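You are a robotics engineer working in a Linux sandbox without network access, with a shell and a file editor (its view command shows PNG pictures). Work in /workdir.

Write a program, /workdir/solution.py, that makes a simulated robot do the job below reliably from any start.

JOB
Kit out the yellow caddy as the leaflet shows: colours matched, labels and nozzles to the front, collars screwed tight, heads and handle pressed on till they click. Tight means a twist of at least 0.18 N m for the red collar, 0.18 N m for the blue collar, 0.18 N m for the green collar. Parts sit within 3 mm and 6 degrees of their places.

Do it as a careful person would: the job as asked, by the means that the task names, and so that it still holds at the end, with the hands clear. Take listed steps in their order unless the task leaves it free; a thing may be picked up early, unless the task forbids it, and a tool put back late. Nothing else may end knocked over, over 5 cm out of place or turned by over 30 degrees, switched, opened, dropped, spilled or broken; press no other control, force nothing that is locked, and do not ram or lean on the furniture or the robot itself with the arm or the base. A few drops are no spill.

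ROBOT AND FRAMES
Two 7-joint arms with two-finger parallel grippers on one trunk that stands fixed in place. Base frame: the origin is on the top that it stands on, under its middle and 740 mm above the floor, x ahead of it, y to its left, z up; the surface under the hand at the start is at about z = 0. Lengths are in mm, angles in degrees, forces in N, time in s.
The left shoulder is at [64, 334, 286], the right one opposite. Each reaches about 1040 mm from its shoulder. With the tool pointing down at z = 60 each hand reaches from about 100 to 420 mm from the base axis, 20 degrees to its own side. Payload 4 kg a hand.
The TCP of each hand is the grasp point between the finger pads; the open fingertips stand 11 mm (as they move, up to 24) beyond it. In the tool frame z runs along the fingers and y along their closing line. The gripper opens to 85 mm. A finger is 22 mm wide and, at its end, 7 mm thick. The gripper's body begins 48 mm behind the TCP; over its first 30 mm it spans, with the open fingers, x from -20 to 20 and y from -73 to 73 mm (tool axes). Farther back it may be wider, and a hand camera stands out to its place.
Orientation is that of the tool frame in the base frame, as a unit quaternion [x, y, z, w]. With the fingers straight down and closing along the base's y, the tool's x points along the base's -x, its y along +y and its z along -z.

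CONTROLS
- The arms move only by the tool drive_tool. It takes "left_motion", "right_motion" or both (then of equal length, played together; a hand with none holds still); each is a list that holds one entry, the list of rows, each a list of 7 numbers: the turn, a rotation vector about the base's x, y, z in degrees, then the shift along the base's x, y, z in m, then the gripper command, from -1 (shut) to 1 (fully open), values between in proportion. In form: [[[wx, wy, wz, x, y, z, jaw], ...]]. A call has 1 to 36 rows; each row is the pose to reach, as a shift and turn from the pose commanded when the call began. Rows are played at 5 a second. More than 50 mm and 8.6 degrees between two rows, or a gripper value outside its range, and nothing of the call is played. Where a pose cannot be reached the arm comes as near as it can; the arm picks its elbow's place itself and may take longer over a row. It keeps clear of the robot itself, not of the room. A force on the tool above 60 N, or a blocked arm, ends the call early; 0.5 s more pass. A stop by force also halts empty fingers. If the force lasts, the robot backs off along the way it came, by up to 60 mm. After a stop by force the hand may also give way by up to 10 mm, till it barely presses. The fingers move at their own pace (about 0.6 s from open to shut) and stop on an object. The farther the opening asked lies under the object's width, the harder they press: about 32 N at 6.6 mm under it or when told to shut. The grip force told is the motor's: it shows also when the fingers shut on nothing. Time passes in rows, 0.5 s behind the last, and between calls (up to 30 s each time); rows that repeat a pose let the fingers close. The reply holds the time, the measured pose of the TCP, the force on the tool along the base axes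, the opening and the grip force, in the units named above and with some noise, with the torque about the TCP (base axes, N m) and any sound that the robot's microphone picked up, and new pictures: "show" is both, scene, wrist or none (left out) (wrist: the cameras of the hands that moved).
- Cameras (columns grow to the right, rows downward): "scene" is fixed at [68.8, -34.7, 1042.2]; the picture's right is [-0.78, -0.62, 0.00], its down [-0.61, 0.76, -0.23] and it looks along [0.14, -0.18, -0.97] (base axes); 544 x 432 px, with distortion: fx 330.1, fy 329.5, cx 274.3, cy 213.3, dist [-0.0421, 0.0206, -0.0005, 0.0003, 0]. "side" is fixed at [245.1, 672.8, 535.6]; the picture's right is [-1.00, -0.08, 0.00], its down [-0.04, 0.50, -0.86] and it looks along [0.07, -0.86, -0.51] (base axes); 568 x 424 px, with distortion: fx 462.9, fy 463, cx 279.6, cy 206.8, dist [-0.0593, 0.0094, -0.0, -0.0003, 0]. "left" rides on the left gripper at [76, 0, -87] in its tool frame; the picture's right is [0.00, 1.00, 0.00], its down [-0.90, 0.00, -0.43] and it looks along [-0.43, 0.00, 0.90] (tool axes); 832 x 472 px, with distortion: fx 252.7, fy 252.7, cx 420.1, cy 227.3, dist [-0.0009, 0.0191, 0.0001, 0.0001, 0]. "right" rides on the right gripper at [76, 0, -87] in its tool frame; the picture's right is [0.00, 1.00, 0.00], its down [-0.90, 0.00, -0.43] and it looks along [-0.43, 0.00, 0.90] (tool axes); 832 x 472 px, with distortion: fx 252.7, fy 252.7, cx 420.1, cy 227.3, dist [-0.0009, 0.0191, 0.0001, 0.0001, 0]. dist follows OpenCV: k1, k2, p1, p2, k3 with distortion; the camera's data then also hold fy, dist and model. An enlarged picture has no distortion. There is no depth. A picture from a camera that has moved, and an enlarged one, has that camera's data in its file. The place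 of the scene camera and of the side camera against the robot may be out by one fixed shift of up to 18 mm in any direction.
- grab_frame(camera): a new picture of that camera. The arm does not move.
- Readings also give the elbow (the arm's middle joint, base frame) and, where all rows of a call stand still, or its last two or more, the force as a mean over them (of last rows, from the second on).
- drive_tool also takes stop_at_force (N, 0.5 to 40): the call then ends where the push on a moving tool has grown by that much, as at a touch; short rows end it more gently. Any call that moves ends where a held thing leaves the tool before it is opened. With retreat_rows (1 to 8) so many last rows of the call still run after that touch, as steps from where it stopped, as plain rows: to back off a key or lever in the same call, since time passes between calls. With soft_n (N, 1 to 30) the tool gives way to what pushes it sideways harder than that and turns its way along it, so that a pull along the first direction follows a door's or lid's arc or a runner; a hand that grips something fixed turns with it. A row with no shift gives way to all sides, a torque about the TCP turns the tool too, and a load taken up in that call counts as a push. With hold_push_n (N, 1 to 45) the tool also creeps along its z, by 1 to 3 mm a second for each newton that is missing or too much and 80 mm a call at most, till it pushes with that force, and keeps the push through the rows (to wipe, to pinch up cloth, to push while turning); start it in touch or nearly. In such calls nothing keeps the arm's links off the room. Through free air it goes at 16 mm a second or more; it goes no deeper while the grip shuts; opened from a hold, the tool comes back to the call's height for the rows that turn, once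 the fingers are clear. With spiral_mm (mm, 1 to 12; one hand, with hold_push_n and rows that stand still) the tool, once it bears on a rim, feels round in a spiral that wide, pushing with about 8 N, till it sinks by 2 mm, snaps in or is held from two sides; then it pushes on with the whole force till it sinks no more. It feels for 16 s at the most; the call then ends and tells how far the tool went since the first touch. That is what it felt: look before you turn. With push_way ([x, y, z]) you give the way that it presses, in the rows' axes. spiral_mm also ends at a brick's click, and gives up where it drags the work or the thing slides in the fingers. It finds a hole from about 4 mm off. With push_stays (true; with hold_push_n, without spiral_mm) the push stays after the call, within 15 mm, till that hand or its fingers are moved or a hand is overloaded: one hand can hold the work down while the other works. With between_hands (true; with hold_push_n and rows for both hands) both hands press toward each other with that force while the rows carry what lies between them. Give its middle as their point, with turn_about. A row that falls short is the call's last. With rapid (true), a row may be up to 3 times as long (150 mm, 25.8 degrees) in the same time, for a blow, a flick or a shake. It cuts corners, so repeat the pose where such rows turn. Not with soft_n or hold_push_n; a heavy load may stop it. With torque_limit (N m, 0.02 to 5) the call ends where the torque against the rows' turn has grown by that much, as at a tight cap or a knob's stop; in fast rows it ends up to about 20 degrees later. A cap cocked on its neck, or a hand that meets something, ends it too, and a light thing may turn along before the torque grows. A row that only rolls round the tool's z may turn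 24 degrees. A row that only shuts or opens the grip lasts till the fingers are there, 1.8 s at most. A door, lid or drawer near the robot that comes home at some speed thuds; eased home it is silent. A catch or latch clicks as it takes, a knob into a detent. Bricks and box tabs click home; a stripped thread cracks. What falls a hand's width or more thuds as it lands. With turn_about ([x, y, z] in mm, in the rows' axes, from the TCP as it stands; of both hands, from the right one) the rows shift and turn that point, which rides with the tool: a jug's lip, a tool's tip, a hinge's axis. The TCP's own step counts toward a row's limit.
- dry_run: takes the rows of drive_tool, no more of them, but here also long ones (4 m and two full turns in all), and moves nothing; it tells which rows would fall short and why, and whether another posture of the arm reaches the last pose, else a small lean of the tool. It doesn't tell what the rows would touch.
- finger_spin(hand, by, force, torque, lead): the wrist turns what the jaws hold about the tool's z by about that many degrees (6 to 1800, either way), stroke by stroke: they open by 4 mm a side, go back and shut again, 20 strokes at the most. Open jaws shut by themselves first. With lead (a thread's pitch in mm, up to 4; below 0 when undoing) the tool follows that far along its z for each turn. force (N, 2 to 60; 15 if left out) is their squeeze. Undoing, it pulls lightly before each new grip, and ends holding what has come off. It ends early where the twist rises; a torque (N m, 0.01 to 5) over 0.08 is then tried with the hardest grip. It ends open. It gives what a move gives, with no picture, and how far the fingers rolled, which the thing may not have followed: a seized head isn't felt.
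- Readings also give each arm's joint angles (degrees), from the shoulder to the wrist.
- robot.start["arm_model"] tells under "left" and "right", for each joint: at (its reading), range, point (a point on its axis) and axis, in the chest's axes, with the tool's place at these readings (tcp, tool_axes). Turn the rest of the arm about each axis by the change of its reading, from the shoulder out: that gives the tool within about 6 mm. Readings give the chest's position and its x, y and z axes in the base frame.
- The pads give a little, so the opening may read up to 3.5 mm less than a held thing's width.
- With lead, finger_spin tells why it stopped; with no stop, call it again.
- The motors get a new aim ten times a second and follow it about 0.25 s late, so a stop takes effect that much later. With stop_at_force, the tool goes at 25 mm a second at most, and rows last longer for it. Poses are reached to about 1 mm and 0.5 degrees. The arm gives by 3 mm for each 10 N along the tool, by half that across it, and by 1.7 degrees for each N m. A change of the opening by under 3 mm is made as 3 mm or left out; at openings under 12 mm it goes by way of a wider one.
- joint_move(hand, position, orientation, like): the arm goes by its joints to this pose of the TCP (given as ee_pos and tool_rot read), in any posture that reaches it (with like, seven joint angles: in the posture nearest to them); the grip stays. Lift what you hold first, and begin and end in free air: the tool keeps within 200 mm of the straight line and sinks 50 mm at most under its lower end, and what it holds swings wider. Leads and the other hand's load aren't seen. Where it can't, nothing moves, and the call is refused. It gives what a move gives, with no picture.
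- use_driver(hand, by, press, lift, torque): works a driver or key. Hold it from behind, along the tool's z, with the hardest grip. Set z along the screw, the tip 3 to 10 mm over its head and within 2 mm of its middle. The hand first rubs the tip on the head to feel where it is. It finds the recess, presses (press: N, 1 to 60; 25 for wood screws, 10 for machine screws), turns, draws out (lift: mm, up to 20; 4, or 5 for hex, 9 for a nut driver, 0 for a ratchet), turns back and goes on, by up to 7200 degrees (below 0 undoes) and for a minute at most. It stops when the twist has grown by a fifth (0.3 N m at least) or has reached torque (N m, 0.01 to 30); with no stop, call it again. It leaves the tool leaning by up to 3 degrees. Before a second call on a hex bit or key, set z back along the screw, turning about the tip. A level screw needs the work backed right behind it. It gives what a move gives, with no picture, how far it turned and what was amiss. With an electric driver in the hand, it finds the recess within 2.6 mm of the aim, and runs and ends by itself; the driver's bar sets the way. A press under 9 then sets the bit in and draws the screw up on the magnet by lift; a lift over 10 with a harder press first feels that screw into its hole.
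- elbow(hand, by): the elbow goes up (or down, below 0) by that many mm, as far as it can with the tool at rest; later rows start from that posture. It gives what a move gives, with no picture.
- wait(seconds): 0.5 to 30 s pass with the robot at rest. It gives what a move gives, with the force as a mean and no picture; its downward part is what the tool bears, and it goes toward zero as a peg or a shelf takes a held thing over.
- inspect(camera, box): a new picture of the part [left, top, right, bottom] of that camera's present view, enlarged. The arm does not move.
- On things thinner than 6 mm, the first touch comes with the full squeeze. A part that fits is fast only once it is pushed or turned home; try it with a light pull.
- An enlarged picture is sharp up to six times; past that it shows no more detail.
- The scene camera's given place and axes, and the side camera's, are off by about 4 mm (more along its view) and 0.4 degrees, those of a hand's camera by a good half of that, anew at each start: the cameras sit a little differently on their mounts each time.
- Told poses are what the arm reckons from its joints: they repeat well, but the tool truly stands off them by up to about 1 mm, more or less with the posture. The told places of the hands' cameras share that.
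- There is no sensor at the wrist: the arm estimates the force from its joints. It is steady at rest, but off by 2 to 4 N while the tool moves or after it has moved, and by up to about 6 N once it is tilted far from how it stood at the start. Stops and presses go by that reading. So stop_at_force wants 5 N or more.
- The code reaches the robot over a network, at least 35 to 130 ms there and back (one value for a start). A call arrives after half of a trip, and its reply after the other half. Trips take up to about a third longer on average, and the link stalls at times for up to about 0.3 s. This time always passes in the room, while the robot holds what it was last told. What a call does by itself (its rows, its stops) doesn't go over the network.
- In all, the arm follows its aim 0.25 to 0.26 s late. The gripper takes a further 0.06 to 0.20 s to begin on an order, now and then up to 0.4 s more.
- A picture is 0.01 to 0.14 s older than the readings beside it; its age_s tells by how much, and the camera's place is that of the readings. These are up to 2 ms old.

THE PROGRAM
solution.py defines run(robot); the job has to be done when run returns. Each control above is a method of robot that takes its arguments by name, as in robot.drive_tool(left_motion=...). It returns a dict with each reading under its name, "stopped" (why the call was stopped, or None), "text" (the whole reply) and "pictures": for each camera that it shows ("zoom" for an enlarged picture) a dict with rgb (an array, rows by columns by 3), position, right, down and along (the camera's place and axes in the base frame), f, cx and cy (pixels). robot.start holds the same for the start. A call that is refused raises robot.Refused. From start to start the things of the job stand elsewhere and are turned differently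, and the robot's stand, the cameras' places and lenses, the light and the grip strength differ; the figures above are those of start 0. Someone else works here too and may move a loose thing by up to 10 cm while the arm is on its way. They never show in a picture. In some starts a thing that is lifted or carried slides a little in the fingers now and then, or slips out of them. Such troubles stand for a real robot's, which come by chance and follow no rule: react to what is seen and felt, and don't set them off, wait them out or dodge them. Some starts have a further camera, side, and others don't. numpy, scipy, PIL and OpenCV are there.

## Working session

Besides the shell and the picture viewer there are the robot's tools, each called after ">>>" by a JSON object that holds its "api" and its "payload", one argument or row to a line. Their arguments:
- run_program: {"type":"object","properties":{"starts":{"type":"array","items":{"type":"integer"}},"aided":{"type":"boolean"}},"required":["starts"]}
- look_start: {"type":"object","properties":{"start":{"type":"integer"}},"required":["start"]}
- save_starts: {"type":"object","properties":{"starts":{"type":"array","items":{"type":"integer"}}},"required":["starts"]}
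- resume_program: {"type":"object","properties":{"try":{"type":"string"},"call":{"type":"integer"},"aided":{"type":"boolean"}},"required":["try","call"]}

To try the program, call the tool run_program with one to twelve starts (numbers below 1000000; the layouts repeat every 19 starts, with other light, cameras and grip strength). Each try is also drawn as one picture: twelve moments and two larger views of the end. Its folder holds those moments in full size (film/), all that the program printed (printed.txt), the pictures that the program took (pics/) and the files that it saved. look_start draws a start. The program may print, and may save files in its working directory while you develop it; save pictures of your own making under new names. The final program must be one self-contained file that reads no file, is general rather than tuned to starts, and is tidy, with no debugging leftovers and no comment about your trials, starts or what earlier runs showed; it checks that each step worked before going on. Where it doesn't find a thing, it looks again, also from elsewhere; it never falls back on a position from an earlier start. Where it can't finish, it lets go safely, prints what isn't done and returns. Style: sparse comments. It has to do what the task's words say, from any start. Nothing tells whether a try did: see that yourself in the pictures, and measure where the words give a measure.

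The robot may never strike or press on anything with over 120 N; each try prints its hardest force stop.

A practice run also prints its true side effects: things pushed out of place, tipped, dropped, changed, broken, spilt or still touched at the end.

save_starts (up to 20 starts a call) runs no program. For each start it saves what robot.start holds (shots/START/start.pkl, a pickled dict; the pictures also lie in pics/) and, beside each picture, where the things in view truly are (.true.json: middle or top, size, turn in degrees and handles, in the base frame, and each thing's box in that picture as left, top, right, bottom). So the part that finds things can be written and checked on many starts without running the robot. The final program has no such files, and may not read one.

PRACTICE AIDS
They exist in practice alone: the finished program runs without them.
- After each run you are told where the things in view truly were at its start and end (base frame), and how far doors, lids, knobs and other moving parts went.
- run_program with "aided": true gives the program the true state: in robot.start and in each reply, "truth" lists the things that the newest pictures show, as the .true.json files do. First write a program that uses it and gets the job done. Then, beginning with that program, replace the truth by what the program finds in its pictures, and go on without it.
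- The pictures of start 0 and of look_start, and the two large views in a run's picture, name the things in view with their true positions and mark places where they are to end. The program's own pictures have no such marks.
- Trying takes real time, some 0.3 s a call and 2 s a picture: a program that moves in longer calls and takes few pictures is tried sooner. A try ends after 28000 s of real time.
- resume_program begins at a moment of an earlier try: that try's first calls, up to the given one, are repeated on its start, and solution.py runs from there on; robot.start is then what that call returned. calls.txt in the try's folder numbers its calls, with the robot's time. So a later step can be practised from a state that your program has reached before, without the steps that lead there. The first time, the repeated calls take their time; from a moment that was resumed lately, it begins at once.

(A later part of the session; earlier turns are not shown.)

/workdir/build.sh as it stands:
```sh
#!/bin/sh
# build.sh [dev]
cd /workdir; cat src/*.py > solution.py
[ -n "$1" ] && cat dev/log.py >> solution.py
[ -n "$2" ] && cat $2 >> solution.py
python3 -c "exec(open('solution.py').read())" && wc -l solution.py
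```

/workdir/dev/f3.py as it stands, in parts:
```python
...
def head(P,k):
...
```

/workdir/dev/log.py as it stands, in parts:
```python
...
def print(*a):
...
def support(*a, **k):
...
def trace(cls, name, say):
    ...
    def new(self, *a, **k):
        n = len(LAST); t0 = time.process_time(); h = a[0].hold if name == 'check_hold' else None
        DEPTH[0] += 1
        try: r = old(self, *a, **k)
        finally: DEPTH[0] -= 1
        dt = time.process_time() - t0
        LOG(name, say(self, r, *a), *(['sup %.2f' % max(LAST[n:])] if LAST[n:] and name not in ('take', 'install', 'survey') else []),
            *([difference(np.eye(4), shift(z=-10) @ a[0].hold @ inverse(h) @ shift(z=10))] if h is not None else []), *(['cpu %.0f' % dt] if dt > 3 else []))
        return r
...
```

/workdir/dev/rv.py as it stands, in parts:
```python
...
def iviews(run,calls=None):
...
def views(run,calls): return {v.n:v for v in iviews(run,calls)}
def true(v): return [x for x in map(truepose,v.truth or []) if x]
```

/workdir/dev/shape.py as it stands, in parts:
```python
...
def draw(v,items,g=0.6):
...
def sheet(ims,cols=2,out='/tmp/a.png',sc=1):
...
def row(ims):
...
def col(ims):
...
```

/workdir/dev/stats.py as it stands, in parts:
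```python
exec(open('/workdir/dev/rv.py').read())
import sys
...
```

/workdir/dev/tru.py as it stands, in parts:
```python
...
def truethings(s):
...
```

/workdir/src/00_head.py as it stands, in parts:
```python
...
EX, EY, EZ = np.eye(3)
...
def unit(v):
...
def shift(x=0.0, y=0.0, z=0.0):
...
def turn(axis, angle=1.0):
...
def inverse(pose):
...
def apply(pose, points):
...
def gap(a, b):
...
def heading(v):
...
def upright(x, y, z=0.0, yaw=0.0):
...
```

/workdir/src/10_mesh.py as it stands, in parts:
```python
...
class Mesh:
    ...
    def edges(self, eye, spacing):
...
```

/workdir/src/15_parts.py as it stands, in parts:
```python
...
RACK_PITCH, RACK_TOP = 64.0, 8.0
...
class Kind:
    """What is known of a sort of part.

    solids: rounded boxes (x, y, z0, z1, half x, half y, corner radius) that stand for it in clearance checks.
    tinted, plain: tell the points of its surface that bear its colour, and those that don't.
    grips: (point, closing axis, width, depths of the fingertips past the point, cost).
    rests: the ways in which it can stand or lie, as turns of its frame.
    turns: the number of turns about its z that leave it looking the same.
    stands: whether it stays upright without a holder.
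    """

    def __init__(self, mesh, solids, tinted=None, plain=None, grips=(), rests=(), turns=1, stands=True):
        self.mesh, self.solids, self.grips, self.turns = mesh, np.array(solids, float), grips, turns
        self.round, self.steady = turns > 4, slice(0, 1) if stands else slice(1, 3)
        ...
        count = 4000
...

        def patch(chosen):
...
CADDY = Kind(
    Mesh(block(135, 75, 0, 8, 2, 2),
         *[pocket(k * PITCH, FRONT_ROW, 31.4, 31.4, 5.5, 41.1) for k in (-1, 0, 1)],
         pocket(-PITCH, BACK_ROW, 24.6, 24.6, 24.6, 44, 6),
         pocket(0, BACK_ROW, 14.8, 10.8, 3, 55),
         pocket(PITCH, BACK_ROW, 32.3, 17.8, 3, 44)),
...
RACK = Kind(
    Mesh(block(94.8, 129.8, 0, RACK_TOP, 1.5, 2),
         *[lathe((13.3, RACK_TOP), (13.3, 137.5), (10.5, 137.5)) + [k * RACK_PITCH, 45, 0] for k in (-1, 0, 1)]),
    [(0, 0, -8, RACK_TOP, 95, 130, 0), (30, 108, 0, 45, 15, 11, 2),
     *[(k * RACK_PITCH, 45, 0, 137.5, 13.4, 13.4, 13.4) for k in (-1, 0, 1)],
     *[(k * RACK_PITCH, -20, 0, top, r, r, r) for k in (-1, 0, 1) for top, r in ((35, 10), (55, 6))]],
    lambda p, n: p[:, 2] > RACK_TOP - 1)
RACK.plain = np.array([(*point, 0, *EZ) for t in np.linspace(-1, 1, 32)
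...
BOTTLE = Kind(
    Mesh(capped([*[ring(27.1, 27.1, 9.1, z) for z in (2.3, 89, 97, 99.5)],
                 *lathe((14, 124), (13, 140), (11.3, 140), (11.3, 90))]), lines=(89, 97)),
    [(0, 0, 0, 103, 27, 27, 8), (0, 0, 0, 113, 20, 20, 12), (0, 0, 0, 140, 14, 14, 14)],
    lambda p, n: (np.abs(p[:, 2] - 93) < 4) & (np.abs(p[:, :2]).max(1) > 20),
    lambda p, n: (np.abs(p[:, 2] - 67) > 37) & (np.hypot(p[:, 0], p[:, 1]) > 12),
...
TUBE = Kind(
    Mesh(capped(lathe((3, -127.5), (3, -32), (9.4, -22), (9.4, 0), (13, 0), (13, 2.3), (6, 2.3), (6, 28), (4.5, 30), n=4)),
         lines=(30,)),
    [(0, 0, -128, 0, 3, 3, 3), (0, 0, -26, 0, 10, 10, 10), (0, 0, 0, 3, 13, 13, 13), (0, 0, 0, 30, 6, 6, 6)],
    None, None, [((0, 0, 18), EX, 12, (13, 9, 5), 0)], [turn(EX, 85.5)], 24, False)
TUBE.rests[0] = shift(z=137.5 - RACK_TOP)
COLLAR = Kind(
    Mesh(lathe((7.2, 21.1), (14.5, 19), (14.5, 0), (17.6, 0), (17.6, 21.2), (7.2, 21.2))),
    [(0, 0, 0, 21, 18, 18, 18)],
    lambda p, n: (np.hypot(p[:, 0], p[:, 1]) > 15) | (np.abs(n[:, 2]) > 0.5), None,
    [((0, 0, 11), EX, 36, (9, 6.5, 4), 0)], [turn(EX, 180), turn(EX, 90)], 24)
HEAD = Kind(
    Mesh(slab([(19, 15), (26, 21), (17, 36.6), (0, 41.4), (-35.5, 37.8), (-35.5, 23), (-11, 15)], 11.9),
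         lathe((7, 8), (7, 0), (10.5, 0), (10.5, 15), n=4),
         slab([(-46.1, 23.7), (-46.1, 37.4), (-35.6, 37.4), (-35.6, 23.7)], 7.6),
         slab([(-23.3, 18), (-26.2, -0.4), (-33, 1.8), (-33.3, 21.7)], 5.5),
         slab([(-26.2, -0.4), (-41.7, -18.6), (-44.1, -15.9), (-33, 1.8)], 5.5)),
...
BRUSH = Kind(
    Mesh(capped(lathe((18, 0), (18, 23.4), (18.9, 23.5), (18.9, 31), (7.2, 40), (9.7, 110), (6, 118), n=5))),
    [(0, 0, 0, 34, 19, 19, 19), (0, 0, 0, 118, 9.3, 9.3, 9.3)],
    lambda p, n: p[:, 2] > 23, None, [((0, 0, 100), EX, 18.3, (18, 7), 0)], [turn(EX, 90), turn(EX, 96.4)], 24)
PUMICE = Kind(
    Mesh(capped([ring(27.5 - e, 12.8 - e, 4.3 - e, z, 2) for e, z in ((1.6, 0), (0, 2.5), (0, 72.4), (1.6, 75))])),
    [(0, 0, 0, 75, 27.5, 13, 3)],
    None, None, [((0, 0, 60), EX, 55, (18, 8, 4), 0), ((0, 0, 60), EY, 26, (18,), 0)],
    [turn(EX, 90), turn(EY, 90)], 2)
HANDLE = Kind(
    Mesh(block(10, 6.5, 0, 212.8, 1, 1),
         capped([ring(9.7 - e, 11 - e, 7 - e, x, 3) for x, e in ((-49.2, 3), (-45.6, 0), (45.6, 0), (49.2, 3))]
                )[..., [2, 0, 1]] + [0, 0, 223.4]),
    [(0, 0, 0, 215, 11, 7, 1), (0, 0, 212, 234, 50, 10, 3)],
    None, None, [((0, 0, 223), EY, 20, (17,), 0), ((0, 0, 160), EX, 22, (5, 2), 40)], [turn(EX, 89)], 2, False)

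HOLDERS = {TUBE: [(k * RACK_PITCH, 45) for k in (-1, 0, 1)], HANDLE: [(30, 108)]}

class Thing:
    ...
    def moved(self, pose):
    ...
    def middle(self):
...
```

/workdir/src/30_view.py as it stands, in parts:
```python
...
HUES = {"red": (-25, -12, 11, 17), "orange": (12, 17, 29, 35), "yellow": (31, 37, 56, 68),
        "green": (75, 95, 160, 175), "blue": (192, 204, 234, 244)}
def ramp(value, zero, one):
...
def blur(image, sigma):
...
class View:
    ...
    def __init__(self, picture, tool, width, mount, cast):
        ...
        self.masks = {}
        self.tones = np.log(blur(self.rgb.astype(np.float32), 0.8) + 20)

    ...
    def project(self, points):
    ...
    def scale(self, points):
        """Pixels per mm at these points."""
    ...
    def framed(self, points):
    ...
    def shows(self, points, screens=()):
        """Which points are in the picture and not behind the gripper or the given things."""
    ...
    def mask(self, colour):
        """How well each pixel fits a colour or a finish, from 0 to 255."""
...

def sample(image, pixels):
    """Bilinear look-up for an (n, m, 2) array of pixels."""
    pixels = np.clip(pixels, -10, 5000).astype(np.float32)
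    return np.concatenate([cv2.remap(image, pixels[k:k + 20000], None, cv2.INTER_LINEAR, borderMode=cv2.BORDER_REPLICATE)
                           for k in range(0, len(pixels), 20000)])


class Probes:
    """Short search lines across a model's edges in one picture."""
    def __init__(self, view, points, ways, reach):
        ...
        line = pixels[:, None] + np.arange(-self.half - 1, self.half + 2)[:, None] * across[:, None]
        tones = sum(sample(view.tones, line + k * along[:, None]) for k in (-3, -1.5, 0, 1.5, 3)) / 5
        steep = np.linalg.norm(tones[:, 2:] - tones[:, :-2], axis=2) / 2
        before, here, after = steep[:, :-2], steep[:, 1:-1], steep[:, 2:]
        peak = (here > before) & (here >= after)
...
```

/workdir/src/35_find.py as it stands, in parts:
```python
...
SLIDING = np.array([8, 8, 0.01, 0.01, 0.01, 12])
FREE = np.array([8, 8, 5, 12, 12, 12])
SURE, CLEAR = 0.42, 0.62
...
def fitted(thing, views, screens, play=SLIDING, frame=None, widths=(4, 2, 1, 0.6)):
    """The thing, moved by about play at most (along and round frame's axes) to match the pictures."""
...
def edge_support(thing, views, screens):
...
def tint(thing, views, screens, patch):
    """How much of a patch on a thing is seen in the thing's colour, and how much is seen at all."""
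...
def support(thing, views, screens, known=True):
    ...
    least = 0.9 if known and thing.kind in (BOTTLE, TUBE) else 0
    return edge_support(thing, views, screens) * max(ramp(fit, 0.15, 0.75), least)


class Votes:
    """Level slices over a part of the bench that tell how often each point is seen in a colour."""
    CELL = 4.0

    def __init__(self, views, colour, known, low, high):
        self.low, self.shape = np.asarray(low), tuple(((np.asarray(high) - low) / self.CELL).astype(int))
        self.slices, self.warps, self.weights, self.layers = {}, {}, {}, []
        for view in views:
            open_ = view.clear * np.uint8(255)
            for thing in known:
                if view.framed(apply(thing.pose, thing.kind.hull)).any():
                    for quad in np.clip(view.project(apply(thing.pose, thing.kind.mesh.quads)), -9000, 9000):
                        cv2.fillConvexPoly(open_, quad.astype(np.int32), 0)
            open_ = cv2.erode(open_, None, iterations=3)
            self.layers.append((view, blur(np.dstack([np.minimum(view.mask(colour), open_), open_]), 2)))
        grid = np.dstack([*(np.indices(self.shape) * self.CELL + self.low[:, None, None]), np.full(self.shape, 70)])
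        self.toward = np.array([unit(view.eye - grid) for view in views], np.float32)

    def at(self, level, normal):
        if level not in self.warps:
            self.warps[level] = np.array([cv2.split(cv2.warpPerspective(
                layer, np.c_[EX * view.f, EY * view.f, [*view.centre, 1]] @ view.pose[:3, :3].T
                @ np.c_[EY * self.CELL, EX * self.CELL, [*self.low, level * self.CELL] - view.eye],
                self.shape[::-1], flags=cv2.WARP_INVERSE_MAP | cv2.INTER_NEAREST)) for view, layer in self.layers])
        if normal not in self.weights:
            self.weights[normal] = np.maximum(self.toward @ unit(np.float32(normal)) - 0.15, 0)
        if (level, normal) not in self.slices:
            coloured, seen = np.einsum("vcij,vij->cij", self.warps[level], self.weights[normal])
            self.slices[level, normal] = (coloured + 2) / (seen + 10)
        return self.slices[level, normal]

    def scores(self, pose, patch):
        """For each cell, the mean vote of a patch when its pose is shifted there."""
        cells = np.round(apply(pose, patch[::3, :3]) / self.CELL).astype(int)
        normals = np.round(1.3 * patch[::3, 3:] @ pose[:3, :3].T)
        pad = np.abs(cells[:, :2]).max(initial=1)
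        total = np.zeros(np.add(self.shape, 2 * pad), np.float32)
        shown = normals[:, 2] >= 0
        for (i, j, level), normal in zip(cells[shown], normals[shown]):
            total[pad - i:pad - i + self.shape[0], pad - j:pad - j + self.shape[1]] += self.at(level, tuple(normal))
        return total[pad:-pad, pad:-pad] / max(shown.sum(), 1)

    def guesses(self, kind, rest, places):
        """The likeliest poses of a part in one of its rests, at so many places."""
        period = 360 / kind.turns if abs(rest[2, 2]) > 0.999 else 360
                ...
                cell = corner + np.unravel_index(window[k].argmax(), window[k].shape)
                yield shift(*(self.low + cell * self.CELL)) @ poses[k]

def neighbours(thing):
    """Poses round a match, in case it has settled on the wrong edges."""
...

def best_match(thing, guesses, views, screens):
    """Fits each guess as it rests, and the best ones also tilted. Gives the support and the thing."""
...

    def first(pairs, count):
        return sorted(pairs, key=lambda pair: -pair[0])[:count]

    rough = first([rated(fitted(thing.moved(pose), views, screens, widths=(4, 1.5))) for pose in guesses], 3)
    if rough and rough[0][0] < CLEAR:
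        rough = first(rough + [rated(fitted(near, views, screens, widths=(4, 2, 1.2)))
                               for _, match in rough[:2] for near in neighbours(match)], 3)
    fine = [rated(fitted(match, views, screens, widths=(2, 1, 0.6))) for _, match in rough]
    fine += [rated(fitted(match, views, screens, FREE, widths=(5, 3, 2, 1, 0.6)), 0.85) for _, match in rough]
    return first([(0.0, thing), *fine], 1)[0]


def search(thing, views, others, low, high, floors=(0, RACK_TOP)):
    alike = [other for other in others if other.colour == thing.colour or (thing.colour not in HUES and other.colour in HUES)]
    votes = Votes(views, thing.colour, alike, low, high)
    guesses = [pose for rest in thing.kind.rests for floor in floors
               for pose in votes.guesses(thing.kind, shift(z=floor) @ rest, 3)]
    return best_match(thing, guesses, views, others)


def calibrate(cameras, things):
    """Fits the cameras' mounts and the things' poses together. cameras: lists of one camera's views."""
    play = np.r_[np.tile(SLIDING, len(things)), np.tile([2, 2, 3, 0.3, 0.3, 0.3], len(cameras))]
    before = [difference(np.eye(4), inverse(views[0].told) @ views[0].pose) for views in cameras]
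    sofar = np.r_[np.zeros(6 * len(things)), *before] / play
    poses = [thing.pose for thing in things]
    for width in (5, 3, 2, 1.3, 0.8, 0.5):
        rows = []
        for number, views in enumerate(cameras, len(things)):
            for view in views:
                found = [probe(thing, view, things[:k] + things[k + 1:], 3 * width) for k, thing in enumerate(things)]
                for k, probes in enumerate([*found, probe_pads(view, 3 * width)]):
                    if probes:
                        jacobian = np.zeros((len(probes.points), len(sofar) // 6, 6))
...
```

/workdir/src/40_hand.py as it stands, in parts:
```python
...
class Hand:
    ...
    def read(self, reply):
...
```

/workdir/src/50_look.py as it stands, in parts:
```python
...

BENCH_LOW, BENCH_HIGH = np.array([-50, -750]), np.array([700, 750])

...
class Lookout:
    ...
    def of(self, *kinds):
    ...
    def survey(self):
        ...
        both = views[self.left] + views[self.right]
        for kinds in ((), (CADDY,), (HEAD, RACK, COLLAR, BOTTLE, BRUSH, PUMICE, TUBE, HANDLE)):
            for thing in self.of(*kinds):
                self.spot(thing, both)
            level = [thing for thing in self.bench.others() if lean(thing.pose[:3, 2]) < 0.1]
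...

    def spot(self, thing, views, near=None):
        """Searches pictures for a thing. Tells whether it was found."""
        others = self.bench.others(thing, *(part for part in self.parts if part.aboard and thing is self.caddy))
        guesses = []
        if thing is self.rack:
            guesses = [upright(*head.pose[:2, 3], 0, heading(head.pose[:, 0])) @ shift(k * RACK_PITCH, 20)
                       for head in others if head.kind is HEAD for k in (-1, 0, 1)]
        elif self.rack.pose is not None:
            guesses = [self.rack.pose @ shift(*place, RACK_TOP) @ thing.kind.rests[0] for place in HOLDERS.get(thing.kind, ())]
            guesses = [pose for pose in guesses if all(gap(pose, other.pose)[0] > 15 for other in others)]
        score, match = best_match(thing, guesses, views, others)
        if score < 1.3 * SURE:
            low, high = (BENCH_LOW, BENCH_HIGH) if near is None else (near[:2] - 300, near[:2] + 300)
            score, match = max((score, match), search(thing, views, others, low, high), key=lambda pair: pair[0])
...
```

```bash
cd /workdir && cat > tools/ed.py <<'EOF'
# from ed import *: F('35_find'); R(old,new); B(start,end,new); writes at once
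import glob
S={}
def F(n): S['p']=glob.glob(f'/workdir/src/{n}*.py')[0] if '/' not in n else n
def _rw(f): s=open(S['p']).read(); s=f(s); open(S['p'],'w').write(s)
def R(a,b):
    def f(s): assert s.count(a)==1,(s.count(a),a); return s.replace(a,b)
    _rw(f)
def B(a,b,new):
    def f(s):
        assert s.count(a)==1,(s.count(a),a); i=s.index(a); j=s.index(b,i+1) if b else len(s); return s[:i]+new+s[j:]
    _rw(f)
EOF
PYTHONPATH=tools python3 - <<'EOF'
from ed import *
F('35')
B("class Votes:","    def guesses(",'''class Votes:
    """Level slices over a part of the bench that tell how often each point is seen in a colour."""
    CELL = 4.0

    def __init__(self, views, colour, known, low, high):
        self.low, self.shape = low, tuple(((high - low) / self.CELL).astype(int))
        self.slices, self.warps, self.weights, self.layers, self.toward = {}, {}, {}, [], []
        grid = np.dstack([*(np.indices(self.shape) * self.CELL + low[:, None, None]), np.full(self.shape, 70)])
        for eye, group in itertools.groupby(views, lambda view: tuple(view.eye.round(-1))):
            self.layers.append([(view, self.layer(view, colour, known)) for view in group])
            self.toward.append(unit(np.float32(eye - grid)))

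    @staticmethod
    def layer(view, colour, known):
        open_ = view.clear * np.uint8(255)
        for thing in known:
            if view.framed(apply(thing.pose, thing.kind.hull)).any():
                for quad in np.clip(view.project(apply(thing.pose, thing.kind.mesh.quads)), -9000, 9000):
                    cv2.fillConvexPoly(open_, quad.astype(np.int32), 0)
        open_ = cv2.erode(open_, None, iterations=3)
        return blur(np.dstack([np.minimum(view.mask(colour), open_), open_]), 2)

    def warp(self, view, layer, level):
        lens = np.c_[EX * view.f, EY * view.f, [*view.centre, 1]] @ view.pose[:3, :3].T
        plane = np.c_[EY * self.CELL, EX * self.CELL, [*self.low, level * self.CELL] - view.eye]
        return cv2.split(cv2.warpPerspective(layer, lens @ plane, self.shape[::-1], flags=cv2.WARP_INVERSE_MAP))

    def at(self, level, normal):
        if level not in self.warps:
            self.warps[level] = np.array([np.max([self.warp(*pair, level) for pair in group], axis=0) for group in self.layers])
        if normal not in self.weights:
            self.weights[normal] = np.maximum(np.array(self.toward) @ unit(np.float32(normal)) - 0.15, 0)
        if (level, normal) not in self.slices:
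            coloured, seen = np.einsum("vcij,vij->cij", self.warps[level], self.weights[normal])
            self.slices[level, normal] = np.uint8(255 * (coloured + 2) / (seen + 10))
        return self.slices[level, normal]

    def scores(self, pose, patch):
        """For each cell, the mean vote of a patch when its pose is shifted there."""
        cells = np.round(apply(pose, patch[::3, :3]) / self.CELL).astype(int)
        normals = np.round(1.3 * patch[::3, 3:] @ pose[:3, :3].T)
        pad = np.abs(cells[:, :2]).max(initial=1)
        total = np.zeros(np.add(self.shape, 2 * pad), np.uint16)
        shown = normals[:, 2] >= 0
        for (i, j, level), normal in zip(cells[shown], normals[shown]):
            total[pad - i:pad - i + self.shape[0], pad - j:pad - j + self.shape[1]] += self.at(level, tuple(normal))
        return total[pad:-pad, pad:-pad] / np.float32(255 * max(shown.sum(), 1))

''')
R('''"""The likeliest poses of a part in one of its rests, at so many places."""''','''"""The likeliest poses of a part in one of its rests, at so many places, with their scores."""''')
R("yield shift(*(self.low + cell * self.CELL)) @ poses[k]","yield by_turn[k], shift(*(self.low + cell * self.CELL)) @ poses[k]")
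B("def best_match","def calibrate",'''def first(pairs, count):
    return sorted(pairs, key=lambda pair: -pair[0])[:count]


def best_match(thing, guesses, views, screens):
    """Fits each guess as it rests, and the best ones also tilted. Gives the support and the thing."""
    def tried(guess, play, widths, count=12):
        hull = apply(guess.pose, guess.kind.hull)
        shown = [(view.shows(hull).mean() * view.scale(guess.middle), view) for view in views]
        shown = [view for size, view in first(shown, count) if size > 0]
        match = fitted(guess, shown, screens, play, widths=widths)
        return support(match, shown, screens, known=False) * (0.87 if play is FREE else 1), match

    rough = first([tried(thing.moved(pose), SLIDING, (4, 1.5), 5) for pose in guesses], 3)
    if rough and 0.15 < rough[0][0] < CLEAR:
        rough += [tried(near, SLIDING, (4, 1.5), 5) for near in neighbours(rough[0][1])]
    rough = [match for score, match in first(rough, 3) if score > 0.7 * first(rough, 1)[0][0]]
    fine = [tried(match, *how) for match in rough for how in ((SLIDING, (2, 1, 0.6)), (FREE, (5, 3, 2, 1, 0.6)))]
    return first([(0.0, thing), *fine], 1)[0]


def search(thing, views, others, low, high):
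    alike = [other for other in others if other.colour == thing.colour or (thing.colour not in HUES and other.colour in HUES)]
    votes = Votes(views, thing.colour, alike, low, high)
    trays = [inverse(other.pose) for other in others if other.kind is RACK]
    guesses = []
    for rest, floor in itertools.product(thing.kind.rests, (0, RACK_TOP) if thing.kind.grips else (0,)):
        for score, pose in votes.guesses(thing.kind, shift(z=floor) @ rest, 3):
            guesses.append((score, pose))
    return best_match(thing, [pose for _, pose in first(guesses, 14)], views, others)


''')
R("    trays = [inverse(other.pose) for other in others if other.kind is RACK]\n","")
R('''    guesses = []
    for rest, floor in itertools.product(thing.kind.rests, (0, RACK_TOP) if thing.kind.grips else (0,)):
        for score, pose in votes.guesses(thing.kind, shift(z=floor) @ rest, 3):
            guesses.append((score, pose))
''','''    guesses = [guess for rest in thing.kind.rests for floor in ((0, RACK_TOP) if thing.kind.grips else (0,))
               for guess in votes.guesses(thing.kind, shift(z=floor) @ rest, 3)]
''')
R("    return edge_support(thing, views, screens) * max(","    return edge_support(thing, views, screens) / thing.kind.contrast * max(")
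F('30')
R("self.tones = np.log(blur(self.rgb.astype(np.float32), 0.8) + 20)","self.tones = np.uint16(1000 * np.log(blur(self.rgb.astype(np.float32), 0.8) + 20))")
R("        tones = sum(sample(view.tones, line + k * along[:, None]) for k in (-3, -1.5, 0, 1.5, 3)) / 5\n        steep = np.linalg.norm(tones[:, 2:] - tones[:, :-2], axis=2) / 2\n",
"""        line, along = np.float32(line), np.float32(along[:, None])
        tones = np.float32(sum(sample(view.tones, line + k * along) for k in (-2.7, -0.9, 0.9, 2.7))) / 4000
        steep = np.sqrt(np.square(tones[:, 2:] - tones[:, :-2]) @ np.ones(3, np.float32)) / 2
""")
B("def sample(","class Probes",'''def sample(image, pixels):
    return cv2.remap(image, np.float32(pixels), None, cv2.INTER_LINEAR, borderMode=cv2.BORDER_REPLICATE)


''')
F('15')
R("    stands: whether it stays upright without a holder.\n","    stands: whether it stays upright without a holder.\n    contrast: how well its edges show, as a share of the usual.\n")
R("turns=1, stands=True):\n","turns=1, stands=True, contrast=1.0):\n")
R("self.mesh, self.solids, self.grips, self.turns = mesh, np.array(solids, float), grips, turns","self.mesh, self.solids, self.grips, self.turns, self.contrast = mesh, np.array(solids, float), grips, turns, contrast")
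R("lambda p, n: p[:, 2] > RACK_TOP - 1)","lambda p, n: p[:, 2] > RACK_TOP - 1, contrast=0.85)")
R("[turn(EX, 85.5)], 24, False)","[turn(EX, 85.5)], 24, False, 0.9)")
R("HOLDERS = {TUBE: [(k * RACK_PITCH, 45) for k in (-1, 0, 1)], HANDLE: [(30, 108)]}",
  "HOLDERS = {kind: [(k * RACK_PITCH, y) for k in (-1, 0, 1)] for kind, y in ((TUBE, 45), (HEAD, -20), (COLLAR, -102))}\nHOLDERS[HANDLE] = [(30, 108)]")
F('50')
R("np.array([-50, -750]), np.array([700, 750])","np.array([-40, -680]), np.array([620, 700])")
R("(HEAD, RACK, COLLAR, BOTTLE, BRUSH, PUMICE, TUBE, HANDLE)):\n            for thing in self.of(*kinds):\n                self.spot(thing, both)",
  "(COLLAR, RACK, HEAD, RACK, TUBE, HANDLE, BOTTLE, BRUSH, PUMICE)):\n            for thing in self.of(*kinds):\n                if thing.pose is None:\n                    self.spot(thing, both)")
R('''                       for head in others if head.kind is HEAD for k in (-1, 0, 1)]
''','''                       for head in others if head.kind is HEAD for k in (-1, 0, 1)]
            collars = [other.pose[:2, 3] for other in others if other.kind is COLLAR]
            guesses += [upright(*a, 0, heading(b - a)) @ inverse(shift(*place))
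                        for a, b in itertools.permutations(collars, 2) for place in HOLDERS[COLLAR][:2]]
''')
R("        if score < 1.3 * SURE:\n            low, high = (BENCH_LOW, BENCH_HIGH) if near is None else (near[:2] - 300, near[:2] + 300)",
  "        if score < 1.15 * SURE:\n            low, high = BENCH_LOW, BENCH_HIGH\n            if near is not None:\n                low, high = np.maximum(low, near[:2] - reach), np.minimum(high, near[:2] + reach)")
R("def spot(self, thing, views, near=None):","def spot(self, thing, views, near=None, reach=300):")
EOF
./build.sh dev; export OMP_NUM_THREADS=1 OPENBLAS_NUM_THREADS=1; cat > tools/surv.sh <<'EOF'
#!/bin/bash
cd /workdir; export OMP_NUM_THREADS=1 OPENBLAS_NUM_THREADS=1; printf '%s\n' "$@" | xargs -P2 -n1 python3 dev/surv.py 2>&1 | cut -c1-300
EOF
chmod +x tools/surv.sh; tools/surv.sh $(cd runs; ls -d 012_*)
```

```text
1561 solution.py
012_start20 28s 367MB 2 
012_start19 39s 368MB 2 red collar F e0 a0 s0.33; parts tray F e0 a0 s0.38; red head F e0 a0 s0.43; green head T e0 a91 s0.54; parts tray T e0 a0 s0.44
012_start21 40s 415MB 2 parts tray F e0 a0 s0.34; blue head F e0 a0 s0.43; green head F e0 a0 s0.42; parts tray F e0 a0 s0.46; red dip tube F e0 a0 s0.35; blue dip tube F e0 a0 s0.35; green dip tube F e0 a0 s0.35
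012_start22 31s 366MB 3 parts tray T e0 a0 s0.44
012_start23 27s 376MB 3 parts tray T e0 a0 s0.49
012_start24 29s 365MB 1 green bottle F e0 a0 s0.02; pumice block F e0 a0 s0.44
012_start26 29s 360MB 2 caddy T e2 a0 s0.48; blue bottle T e1 a0 s0.48; green bottle F e0 a0 s0.34
012_start27 29s 361MB 2 parts tray T e0 a0 s0.50; red head T e3 a1 s0.64
012_start30 25s 362MB 2 
012_start31 28s 376MB 0 
012_start35 31s 377MB 3 parts tray T e0 a0 s0.45; red head F e0 a0 s0.29
012_start34 40s 406MB 2 caddy T e2 a0 s0.51; parts tray F e0 a0 s0.43; red head F e0 a0 s0.39; blue head T e2 a3 s0.57; green head F e0 a0 s0.43; parts tray F e0 a0 s0.44; red dip tube F e0 a0 s0.14; blue dip tube F e0 a0 s0.14; green dip tube F e0 a0 s0.14; green bottle F e0 a0 s0.25
```

```bash
cd /workdir && cat > /tmp/q.py <<'EOF'
exec(open('/workdir/dev/rv.py').read())
import sys
mounts=lambda r:{'left':np.eye(4),'right':np.eye(4)}
s=int(sys.argv[1]); V=list(iviews(f'012_start{s}')); T=truethings(s)
calibrate([[v for v in V if v.hand==h] for h in('left','right')],[t for t in T if getattr(t,'tilt',0)==0])
ims=[]
for v in V:
    im=draw(v,[(t.kind.mesh,t.pose) for t in T if t.kind is RACK]); cv2.putText(im,str(v.n),(10,50),0,2,(0,255,255),3); ims.append(im)
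sheet(ims,6,sc=.4)
for t in T:
    o=[x for x in T if x is not t]
    print('%-18s'%t.name[:18],t.middle.round(),'sup %.2f'%support(t,V,o,False),'noscr %.2f'%support(t,V,[],False),'edge %.2f'%edge_support(t,V,o),np.array(tint(t,V,o,t.kind.tinted)),np.array(tint(t,V,[],t.kind.tinted)),np.array(tint(t,V,[],t.kind.plain)))
EOF
export OMP_NUM_THREADS=1 OPENBLAS_NUM_THREADS=1; python3 /tmp/q.py 34
```

```text
pumice block       [134. -98.  37.] sup 0.58 noscr 0.58 edge 0.58 [0.97 1.11] [0.97 1.11] [0. 0.]
blue-banded spraye [426. 309.  71.] sup 0.61 noscr 0.60 edge 0.61 [0.35 0.46] [0.35 0.46] [0.   0.98]
green-banded spray [421. 176.  71.] sup 0.37 noscr 0.37 edge 0.60 [0.33 0.64] [0.33 0.64] [0.   1.09]
red-banded sprayer [422. -14.  71.] sup 0.63 noscr 0.63 edge 0.63 [0.4 0.5] [0.4 0.5] [0.   1.19]
scrubbing brush    [205. 253.  59.] sup 0.63 noscr 0.63 edge 0.63 [1.19 1.2 ] [1.19 1.2 ] [0. 0.]
cleaning caddy     [292. -53.  28.] sup 0.59 noscr 0.59 edge 0.59 [2.1 2.1] [2.1 2.1] [0. 0.]
blue collar        [ 233. -423.   19.] sup 0.65 noscr 0.64 edge 0.65 [1.33 1.34] [1.33 1.38] [0. 0.]
green collar       [ 241. -295.   19.] sup 0.64 noscr 0.64 edge 0.64 [1.38 1.43] [1.38 1.43] [0. 0.]
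red collar         [ 219. -360.   19.] sup 0.68 noscr 0.68 edge 0.68 [1.4  1.41] [1.4  1.41] [0. 0.]
caddy handle       [ 446. -402.  125.] sup 0.63 noscr 0.63 edge 0.63 [0.54 0.65] [0.54 0.65] [0. 0.]
blue trigger head  [ 311. -271.   21.] sup 0.03 noscr 0.04 edge 0.20 [0.86 1.55] [0.86 1.55] [0.33 1.05]
green trigger head [ 309. -363.   46.] sup 0.65 noscr 0.65 edge 0.65 [1.72 1.73] [1.72 1.73] [0.   0.91]
red trigger head   [ 306. -427.   46.] sup 0.67 noscr 0.66 edge 0.67 [1.59 1.59] [1.59 1.59] [0.   0.86]
dip tube           [ 389. -304.   89.] sup 0.59 noscr 0.35 edge 0.53 [0.52 0.55] [0.52 0.85] [0. 0.]
dip tube           [ 385. -368.   89.] sup 0.55 noscr 0.37 edge 0.50 [0.6  0.63] [0.64 0.95] [0. 0.]
dip tube           [ 381. -432.   89.] sup 0.55 noscr 0.31 edge 0.50 [0.41 0.43] [0.47 0.79] [0. 0.]
rack               [ 340. -365.   69.] sup 0.71 noscr 0.39 edge 0.63 [2.46 2.52] [2.55 3.34] [1.32 5.47]
```

View /tmp/a.png

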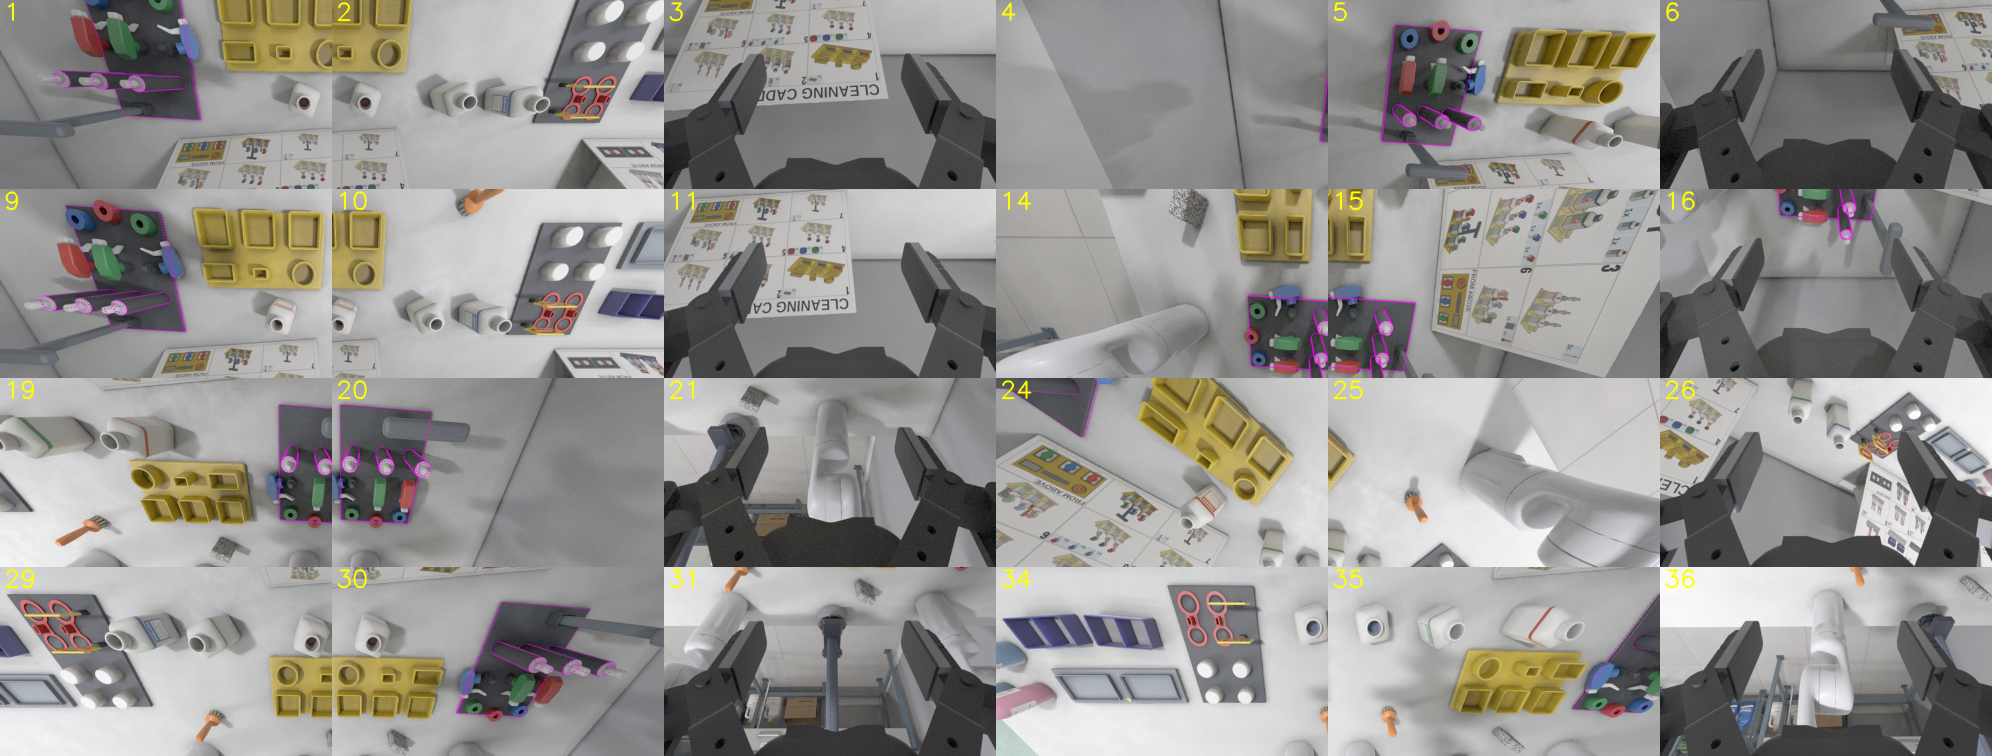

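```bash
cd /workdir && cat > dev/sv.py <<'EOF'
exec(open('/workdir/dev/rv.py').read())
import sys,time
def surveyviews(s,run='012'):
    global mounts
    old=mounts; mounts=lambda r:{'left':np.eye(4),'right':np.eye(4)}
    V=list(iviews(f'{run}_start{s}',range(37))); T=truethings(s); mounts=old
    calibrate([[v for v in V if v.hand==h] for h in('left','right')],[t for t in T if getattr(t,'tilt',0)==0])
    return V,T
def crop(v,c,r,items=(),size=330):
    p=v.project(c); k=size/2/(r*v.scale(c)); M=np.array([[k,0,size/2-k*p[0]],[0,k,size/2-k*p[1]]])
    im=cv2.warpAffine((255*(v.rgb[:,:,::-1]/255.)**.6).astype(np.uint8),M,(size,size),flags=cv2.INTER_CUBIC)
    for t in items:
        q,w=t.kind.mesh.edges(apply(inverse(t.pose),v.eye),r/40)
        for u in v.project(apply(t.pose,q)): cv2.circle(im,tuple(int(round(a*16)) for a in np.clip(M@[*u,1],-999,999)),10,(255,0,255),-1,cv2.LINE_AA,4)
    return im
EOF
cat > /tmp/q.py <<'EOF'
exec(open('/workdir/dev/sv.py').read())
V,T=surveyviews(34)
t=[t for t in T if t.name.startswith('green trig')][0]; known=[x for x in T if x.kind in (CADDY,COLLAR)]
vo=Votes(V,t.colour,[k for k in known if k.colour==t.colour],BENCH_LOW,BENCH_HIGH)
G=[(s,i,fl,p) for i,rest in enumerate(t.kind.rests) for fl in (0,8) for s,p in vo.guesses(t.kind,shift(z=fl)@rest,3)]
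for s,i,fl,p in first(G,30): print('%.2f'%s,i,fl,(t.moved(p).middle-t.middle).round(),round(gap(p,t.pose)[1]))
ims=[]
for s in (34,35,19):
    V,T=surveyviews(s); t=[t for t in T if getattr(t,'tilt',0)>20][0]; print(t.name,t.middle,t.tilt)
    W=[v for v in V if v.shows(t.middle[None])[0]]; W=[v for i,v in enumerate(W) if i==0 or np.linalg.norm(v.eye-W[i-1].eye)>10]
    ims.append(row([crop(v,t.middle,75) for v in W[:6]]))
cv2.imwrite('/tmp/a.png',col(ims))
EOF
export OMP_NUM_THREADS=1 OPENBLAS_NUM_THREADS=1; python3 /tmp/q.py
```

```text
0.73 0 8 [21.  5.  0.] 162
0.72 0 8 [21. -3.  0.] 168
0.66 0 0 [21.  5. -8.] 162
0.65 0 0 [17.  1. -8.] 168
0.44 3 8 [13. 11. -9.] 173
0.44 3 8 [ 26. -21.  -9.] 171
0.43 3 8 [ 15. -19.  -9.] 171
0.43 3 8 [ 7. 14. -9.] 176
0.41 3 0 [  3. -44. -17.] 175
0.41 3 0 [ 22. -25. -17.] 171
0.40 2 8 [ 11. -20. -26.] 170
0.39 2 8 [ 21. -41. -26.] 138
0.38 2 0 [ 11. -20. -34.] 170
0.38 1 8 [ 14. -49. -26.] 175
0.37 1 8 [ -1. -55. -26.] 164
0.37 2 0 [ 17. -49. -34.] 138
0.36 1 0 [  3. -63. -34.] 164
0.36 3 0 [  3.  18. -17.] 176
0.35 1 0 [ 14. -53. -34.] 175
0.35 3 0 [ 15.  18. -17.] 172
0.30 2 8 [-15.  16. -26.] 99
0.29 1 0 [ 29.  23. -34.] 134
0.28 2 0 [-15.  27. -34.] 105
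0.28 1 0 [ 10.  35. -34.] 102
0.28 2 8 [ -4.  19. -26.] 139
0.28 2 0 [-17.  16. -34.] 94
blue trigger head [ 311. -271.   21.] 107
red trigger head [ 246. -465.   20.] 90
green trigger head [ 233. -398.   20.] 90
```

View /tmp/a.png

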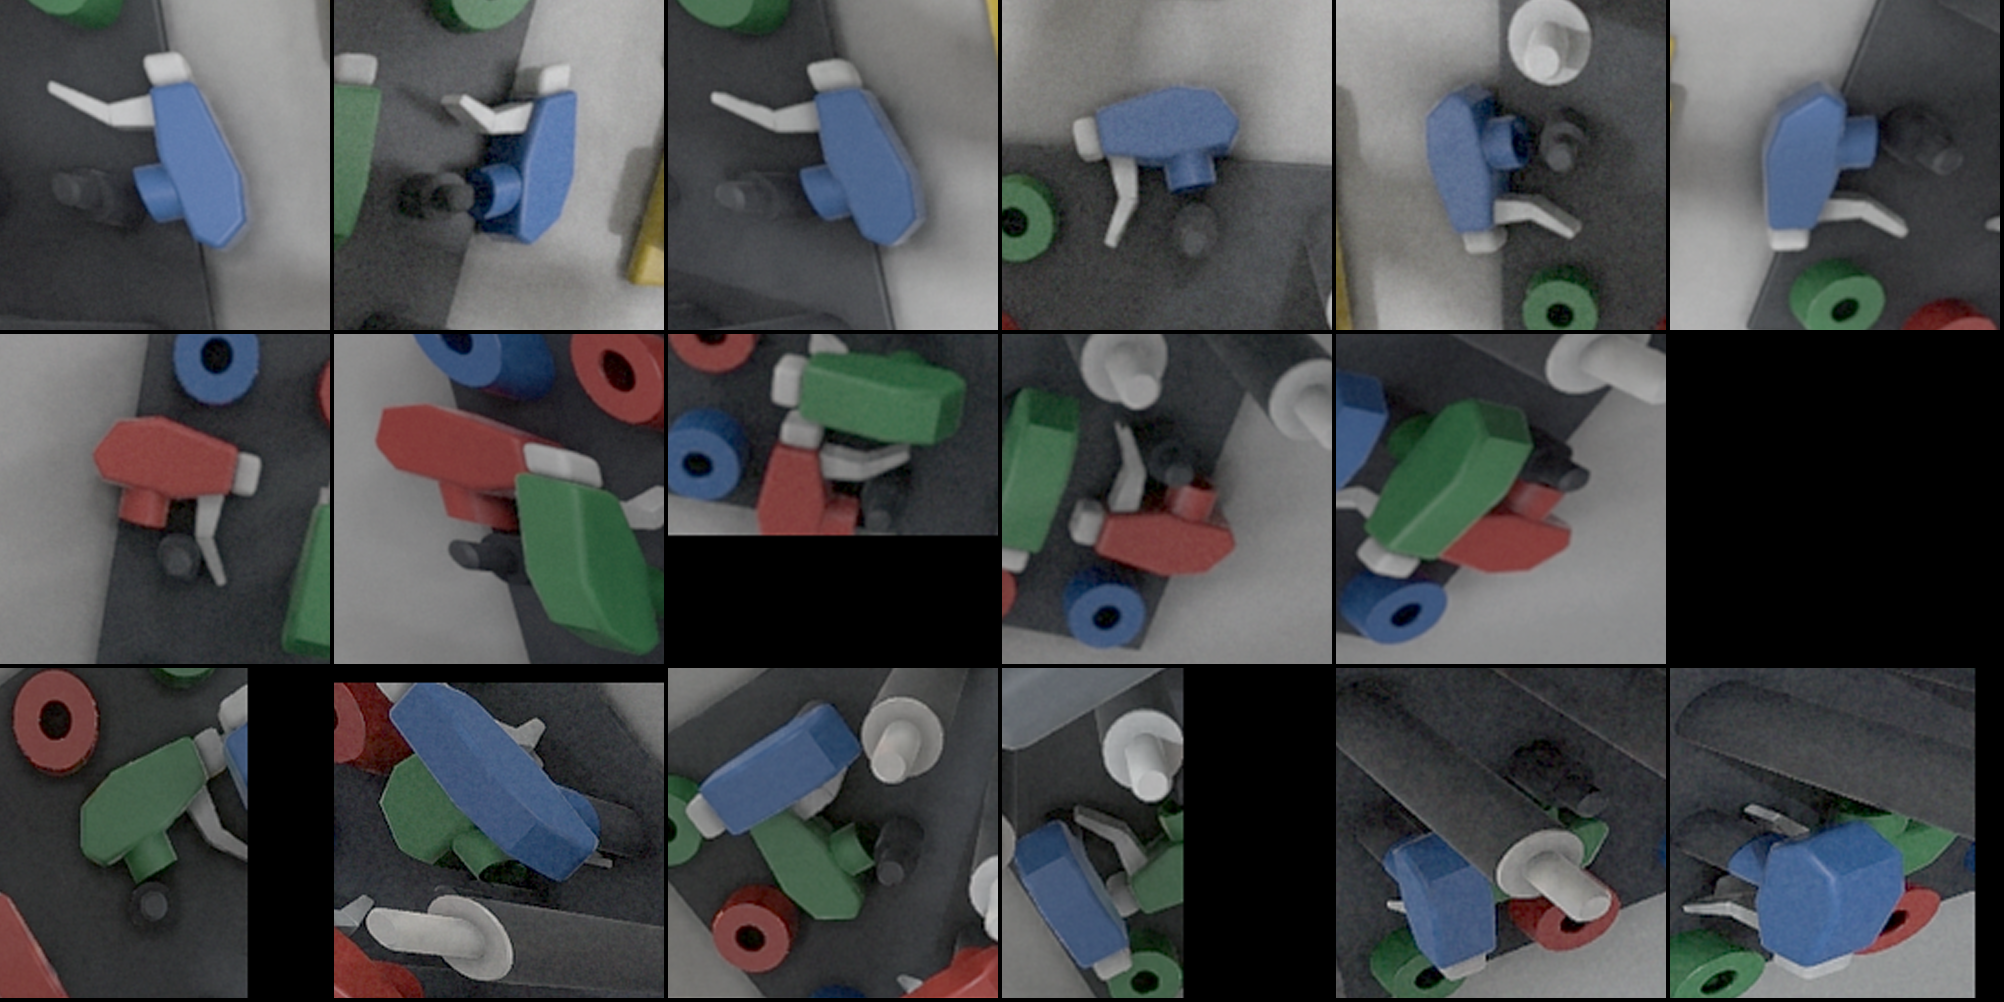

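```bash
cd /workdir && PYTHONPATH=tools python3 - <<'EOF'
from ed import *
F('35')
B("    @staticmethod\n    def layer","    def warp",'''    @staticmethod
    def layer(view, colour, known):
        """Where the colour is seen, and where it could be. Known things are blanked out."""
        alike, parts = view.clear * np.uint8(255), view.clear * np.uint8(255)
        for thing in known:
            image = alike if thing.colour == colour or (colour not in HUES and thing.colour in HUES) else parts
            if (image is alike or thing.kind.grips) and view.framed(apply(thing.pose, thing.kind.hull)).any():
                for quad in np.clip(view.project(apply(thing.pose, thing.kind.mesh.quads)), -9000, 9000):
                    cv2.fillConvexPoly(image, quad.astype(np.int32), 0)
        mask = view.mask(colour)
        return blur(np.minimum(np.dstack([mask, np.maximum(mask, parts)]), cv2.erode(alike, None, iterations=3)[..., None]), 2)

''')
R('''ndimage.maximum_filter1d(by_turn, 3, mode="wrap")
            for k in np.argsort(-by_turn)[:min(2, np.count_nonzero(by_turn))]:''','''ndimage.maximum_filter1d(by_turn, 1 + len(poses) // 8 * 2, mode="wrap")
            for k in np.argsort(-by_turn)[:min(1 + len(poses) // 12, np.count_nonzero(by_turn), 3)]:''')
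R('''    alike = [other for other in others if other.colour == thing.colour or (thing.colour not in HUES and other.colour in HUES)]
    votes = Votes(views, thing.colour, alike, low, high)''','''    votes = Votes(views, thing.colour, others, low, high)''')
R("first(guesses, 14)","first(guesses, 20)")
R('''    frame = upright(*thing.middle, heading(thing.pose[:, 1]))
    steps = [*(shift(*10 * turn(EZ, a)[:2, 0]) for a in range(0, 360, 90)), turn(EZ, 22), turn(EZ, -22)]''',
'''    frame = upright(*apply(thing.pose, thing.kind.tinted[:, :3].mean(0)), heading(thing.pose[:, 1]))
    steps = [shift(*10 * turn(EZ, a)[:2, 0]) for a in range(0, 360, 90)] + [turn(EZ, a) for a in (22, -22, 180)]''')
R("max(ramp(fit, 0.15, 0.75), least)","max(ramp(fit / thing.kind.purity, 0.15, 0.75), least)")
F('15')
R("    contrast: how well its edges show, as a share of the usual.\n","    contrast, purity: how well its edges and its colour show, as shares of the usual.\n")
R("stands=True, contrast=1.0):\n","stands=True,\n                 contrast=1.0, purity=1.0):\n")
R("self.mesh, self.solids, self.grips, self.turns, self.contrast = mesh, np.array(solids, float), grips, turns, contrast","self.mesh, self.solids, self.grips, self.turns = mesh, np.array(solids, float), grips, turns\n        self.contrast, self.purity = contrast, purity")
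R("contrast=0.85)","contrast=0.85, purity=0.7)")
R("[turn(EX, 90)], 4)","[turn(EX, 90)], 4, purity=0.55)")
R("24, False, 0.9)","24, False, 0.9, 0.8)")
F('50')
R("for kinds in ((), (CADDY,), (COLLAR, RACK, HEAD, RACK, TUBE, HANDLE, BOTTLE, BRUSH, PUMICE)):","rest = COLLAR, RACK, TUBE, HEAD, HANDLE, BOTTLE, BRUSH, PUMICE\n        for kinds in ((), (CADDY,), rest, rest):")
EOF
cat >> dev/surv.py <<'EOF'
EOF
sed -i "s#; del job,V,G#; import pickle; pickle.dump([t.pose for t in job.bench.things],open('/tmp/poses_'+run.split('start')[1],'wb')); del job,V,G#" dev/surv.py
./build.sh dev; tools/surv.sh $(cd runs; ls -d 012_*)
```

```text
1565 solution.py
012_start20 33s 378MB 2 
012_start19 35s 376MB 2 green head T e0 a93 s0.57
012_start22 34s 378MB 3 
012_start21 50s 435MB 2 parts tray T e0 a0 s0.43; handle F e0 a0 s0.25; handle F e0 a0 s0.43
012_start23 30s 381MB 3 
012_start24 40s 395MB 1 green bottle F e0 a0 s0.09; pumice block F e0 a0 s0.44; green bottle F e0 a0 s0.09
012_start26 36s 379MB 3 caddy T e2 a0 s0.48
012_start27 37s 379MB 2 red head T e3 a1 s0.64
012_start30 32s 377MB 2 
012_start31 34s 388MB 0 
012_start34 39s 391MB 2 caddy T e2 a0 s0.51; green bottle F e0 a0 s0.07
012_start35 36s 383MB 3 red head T e1 a56 s0.44
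```

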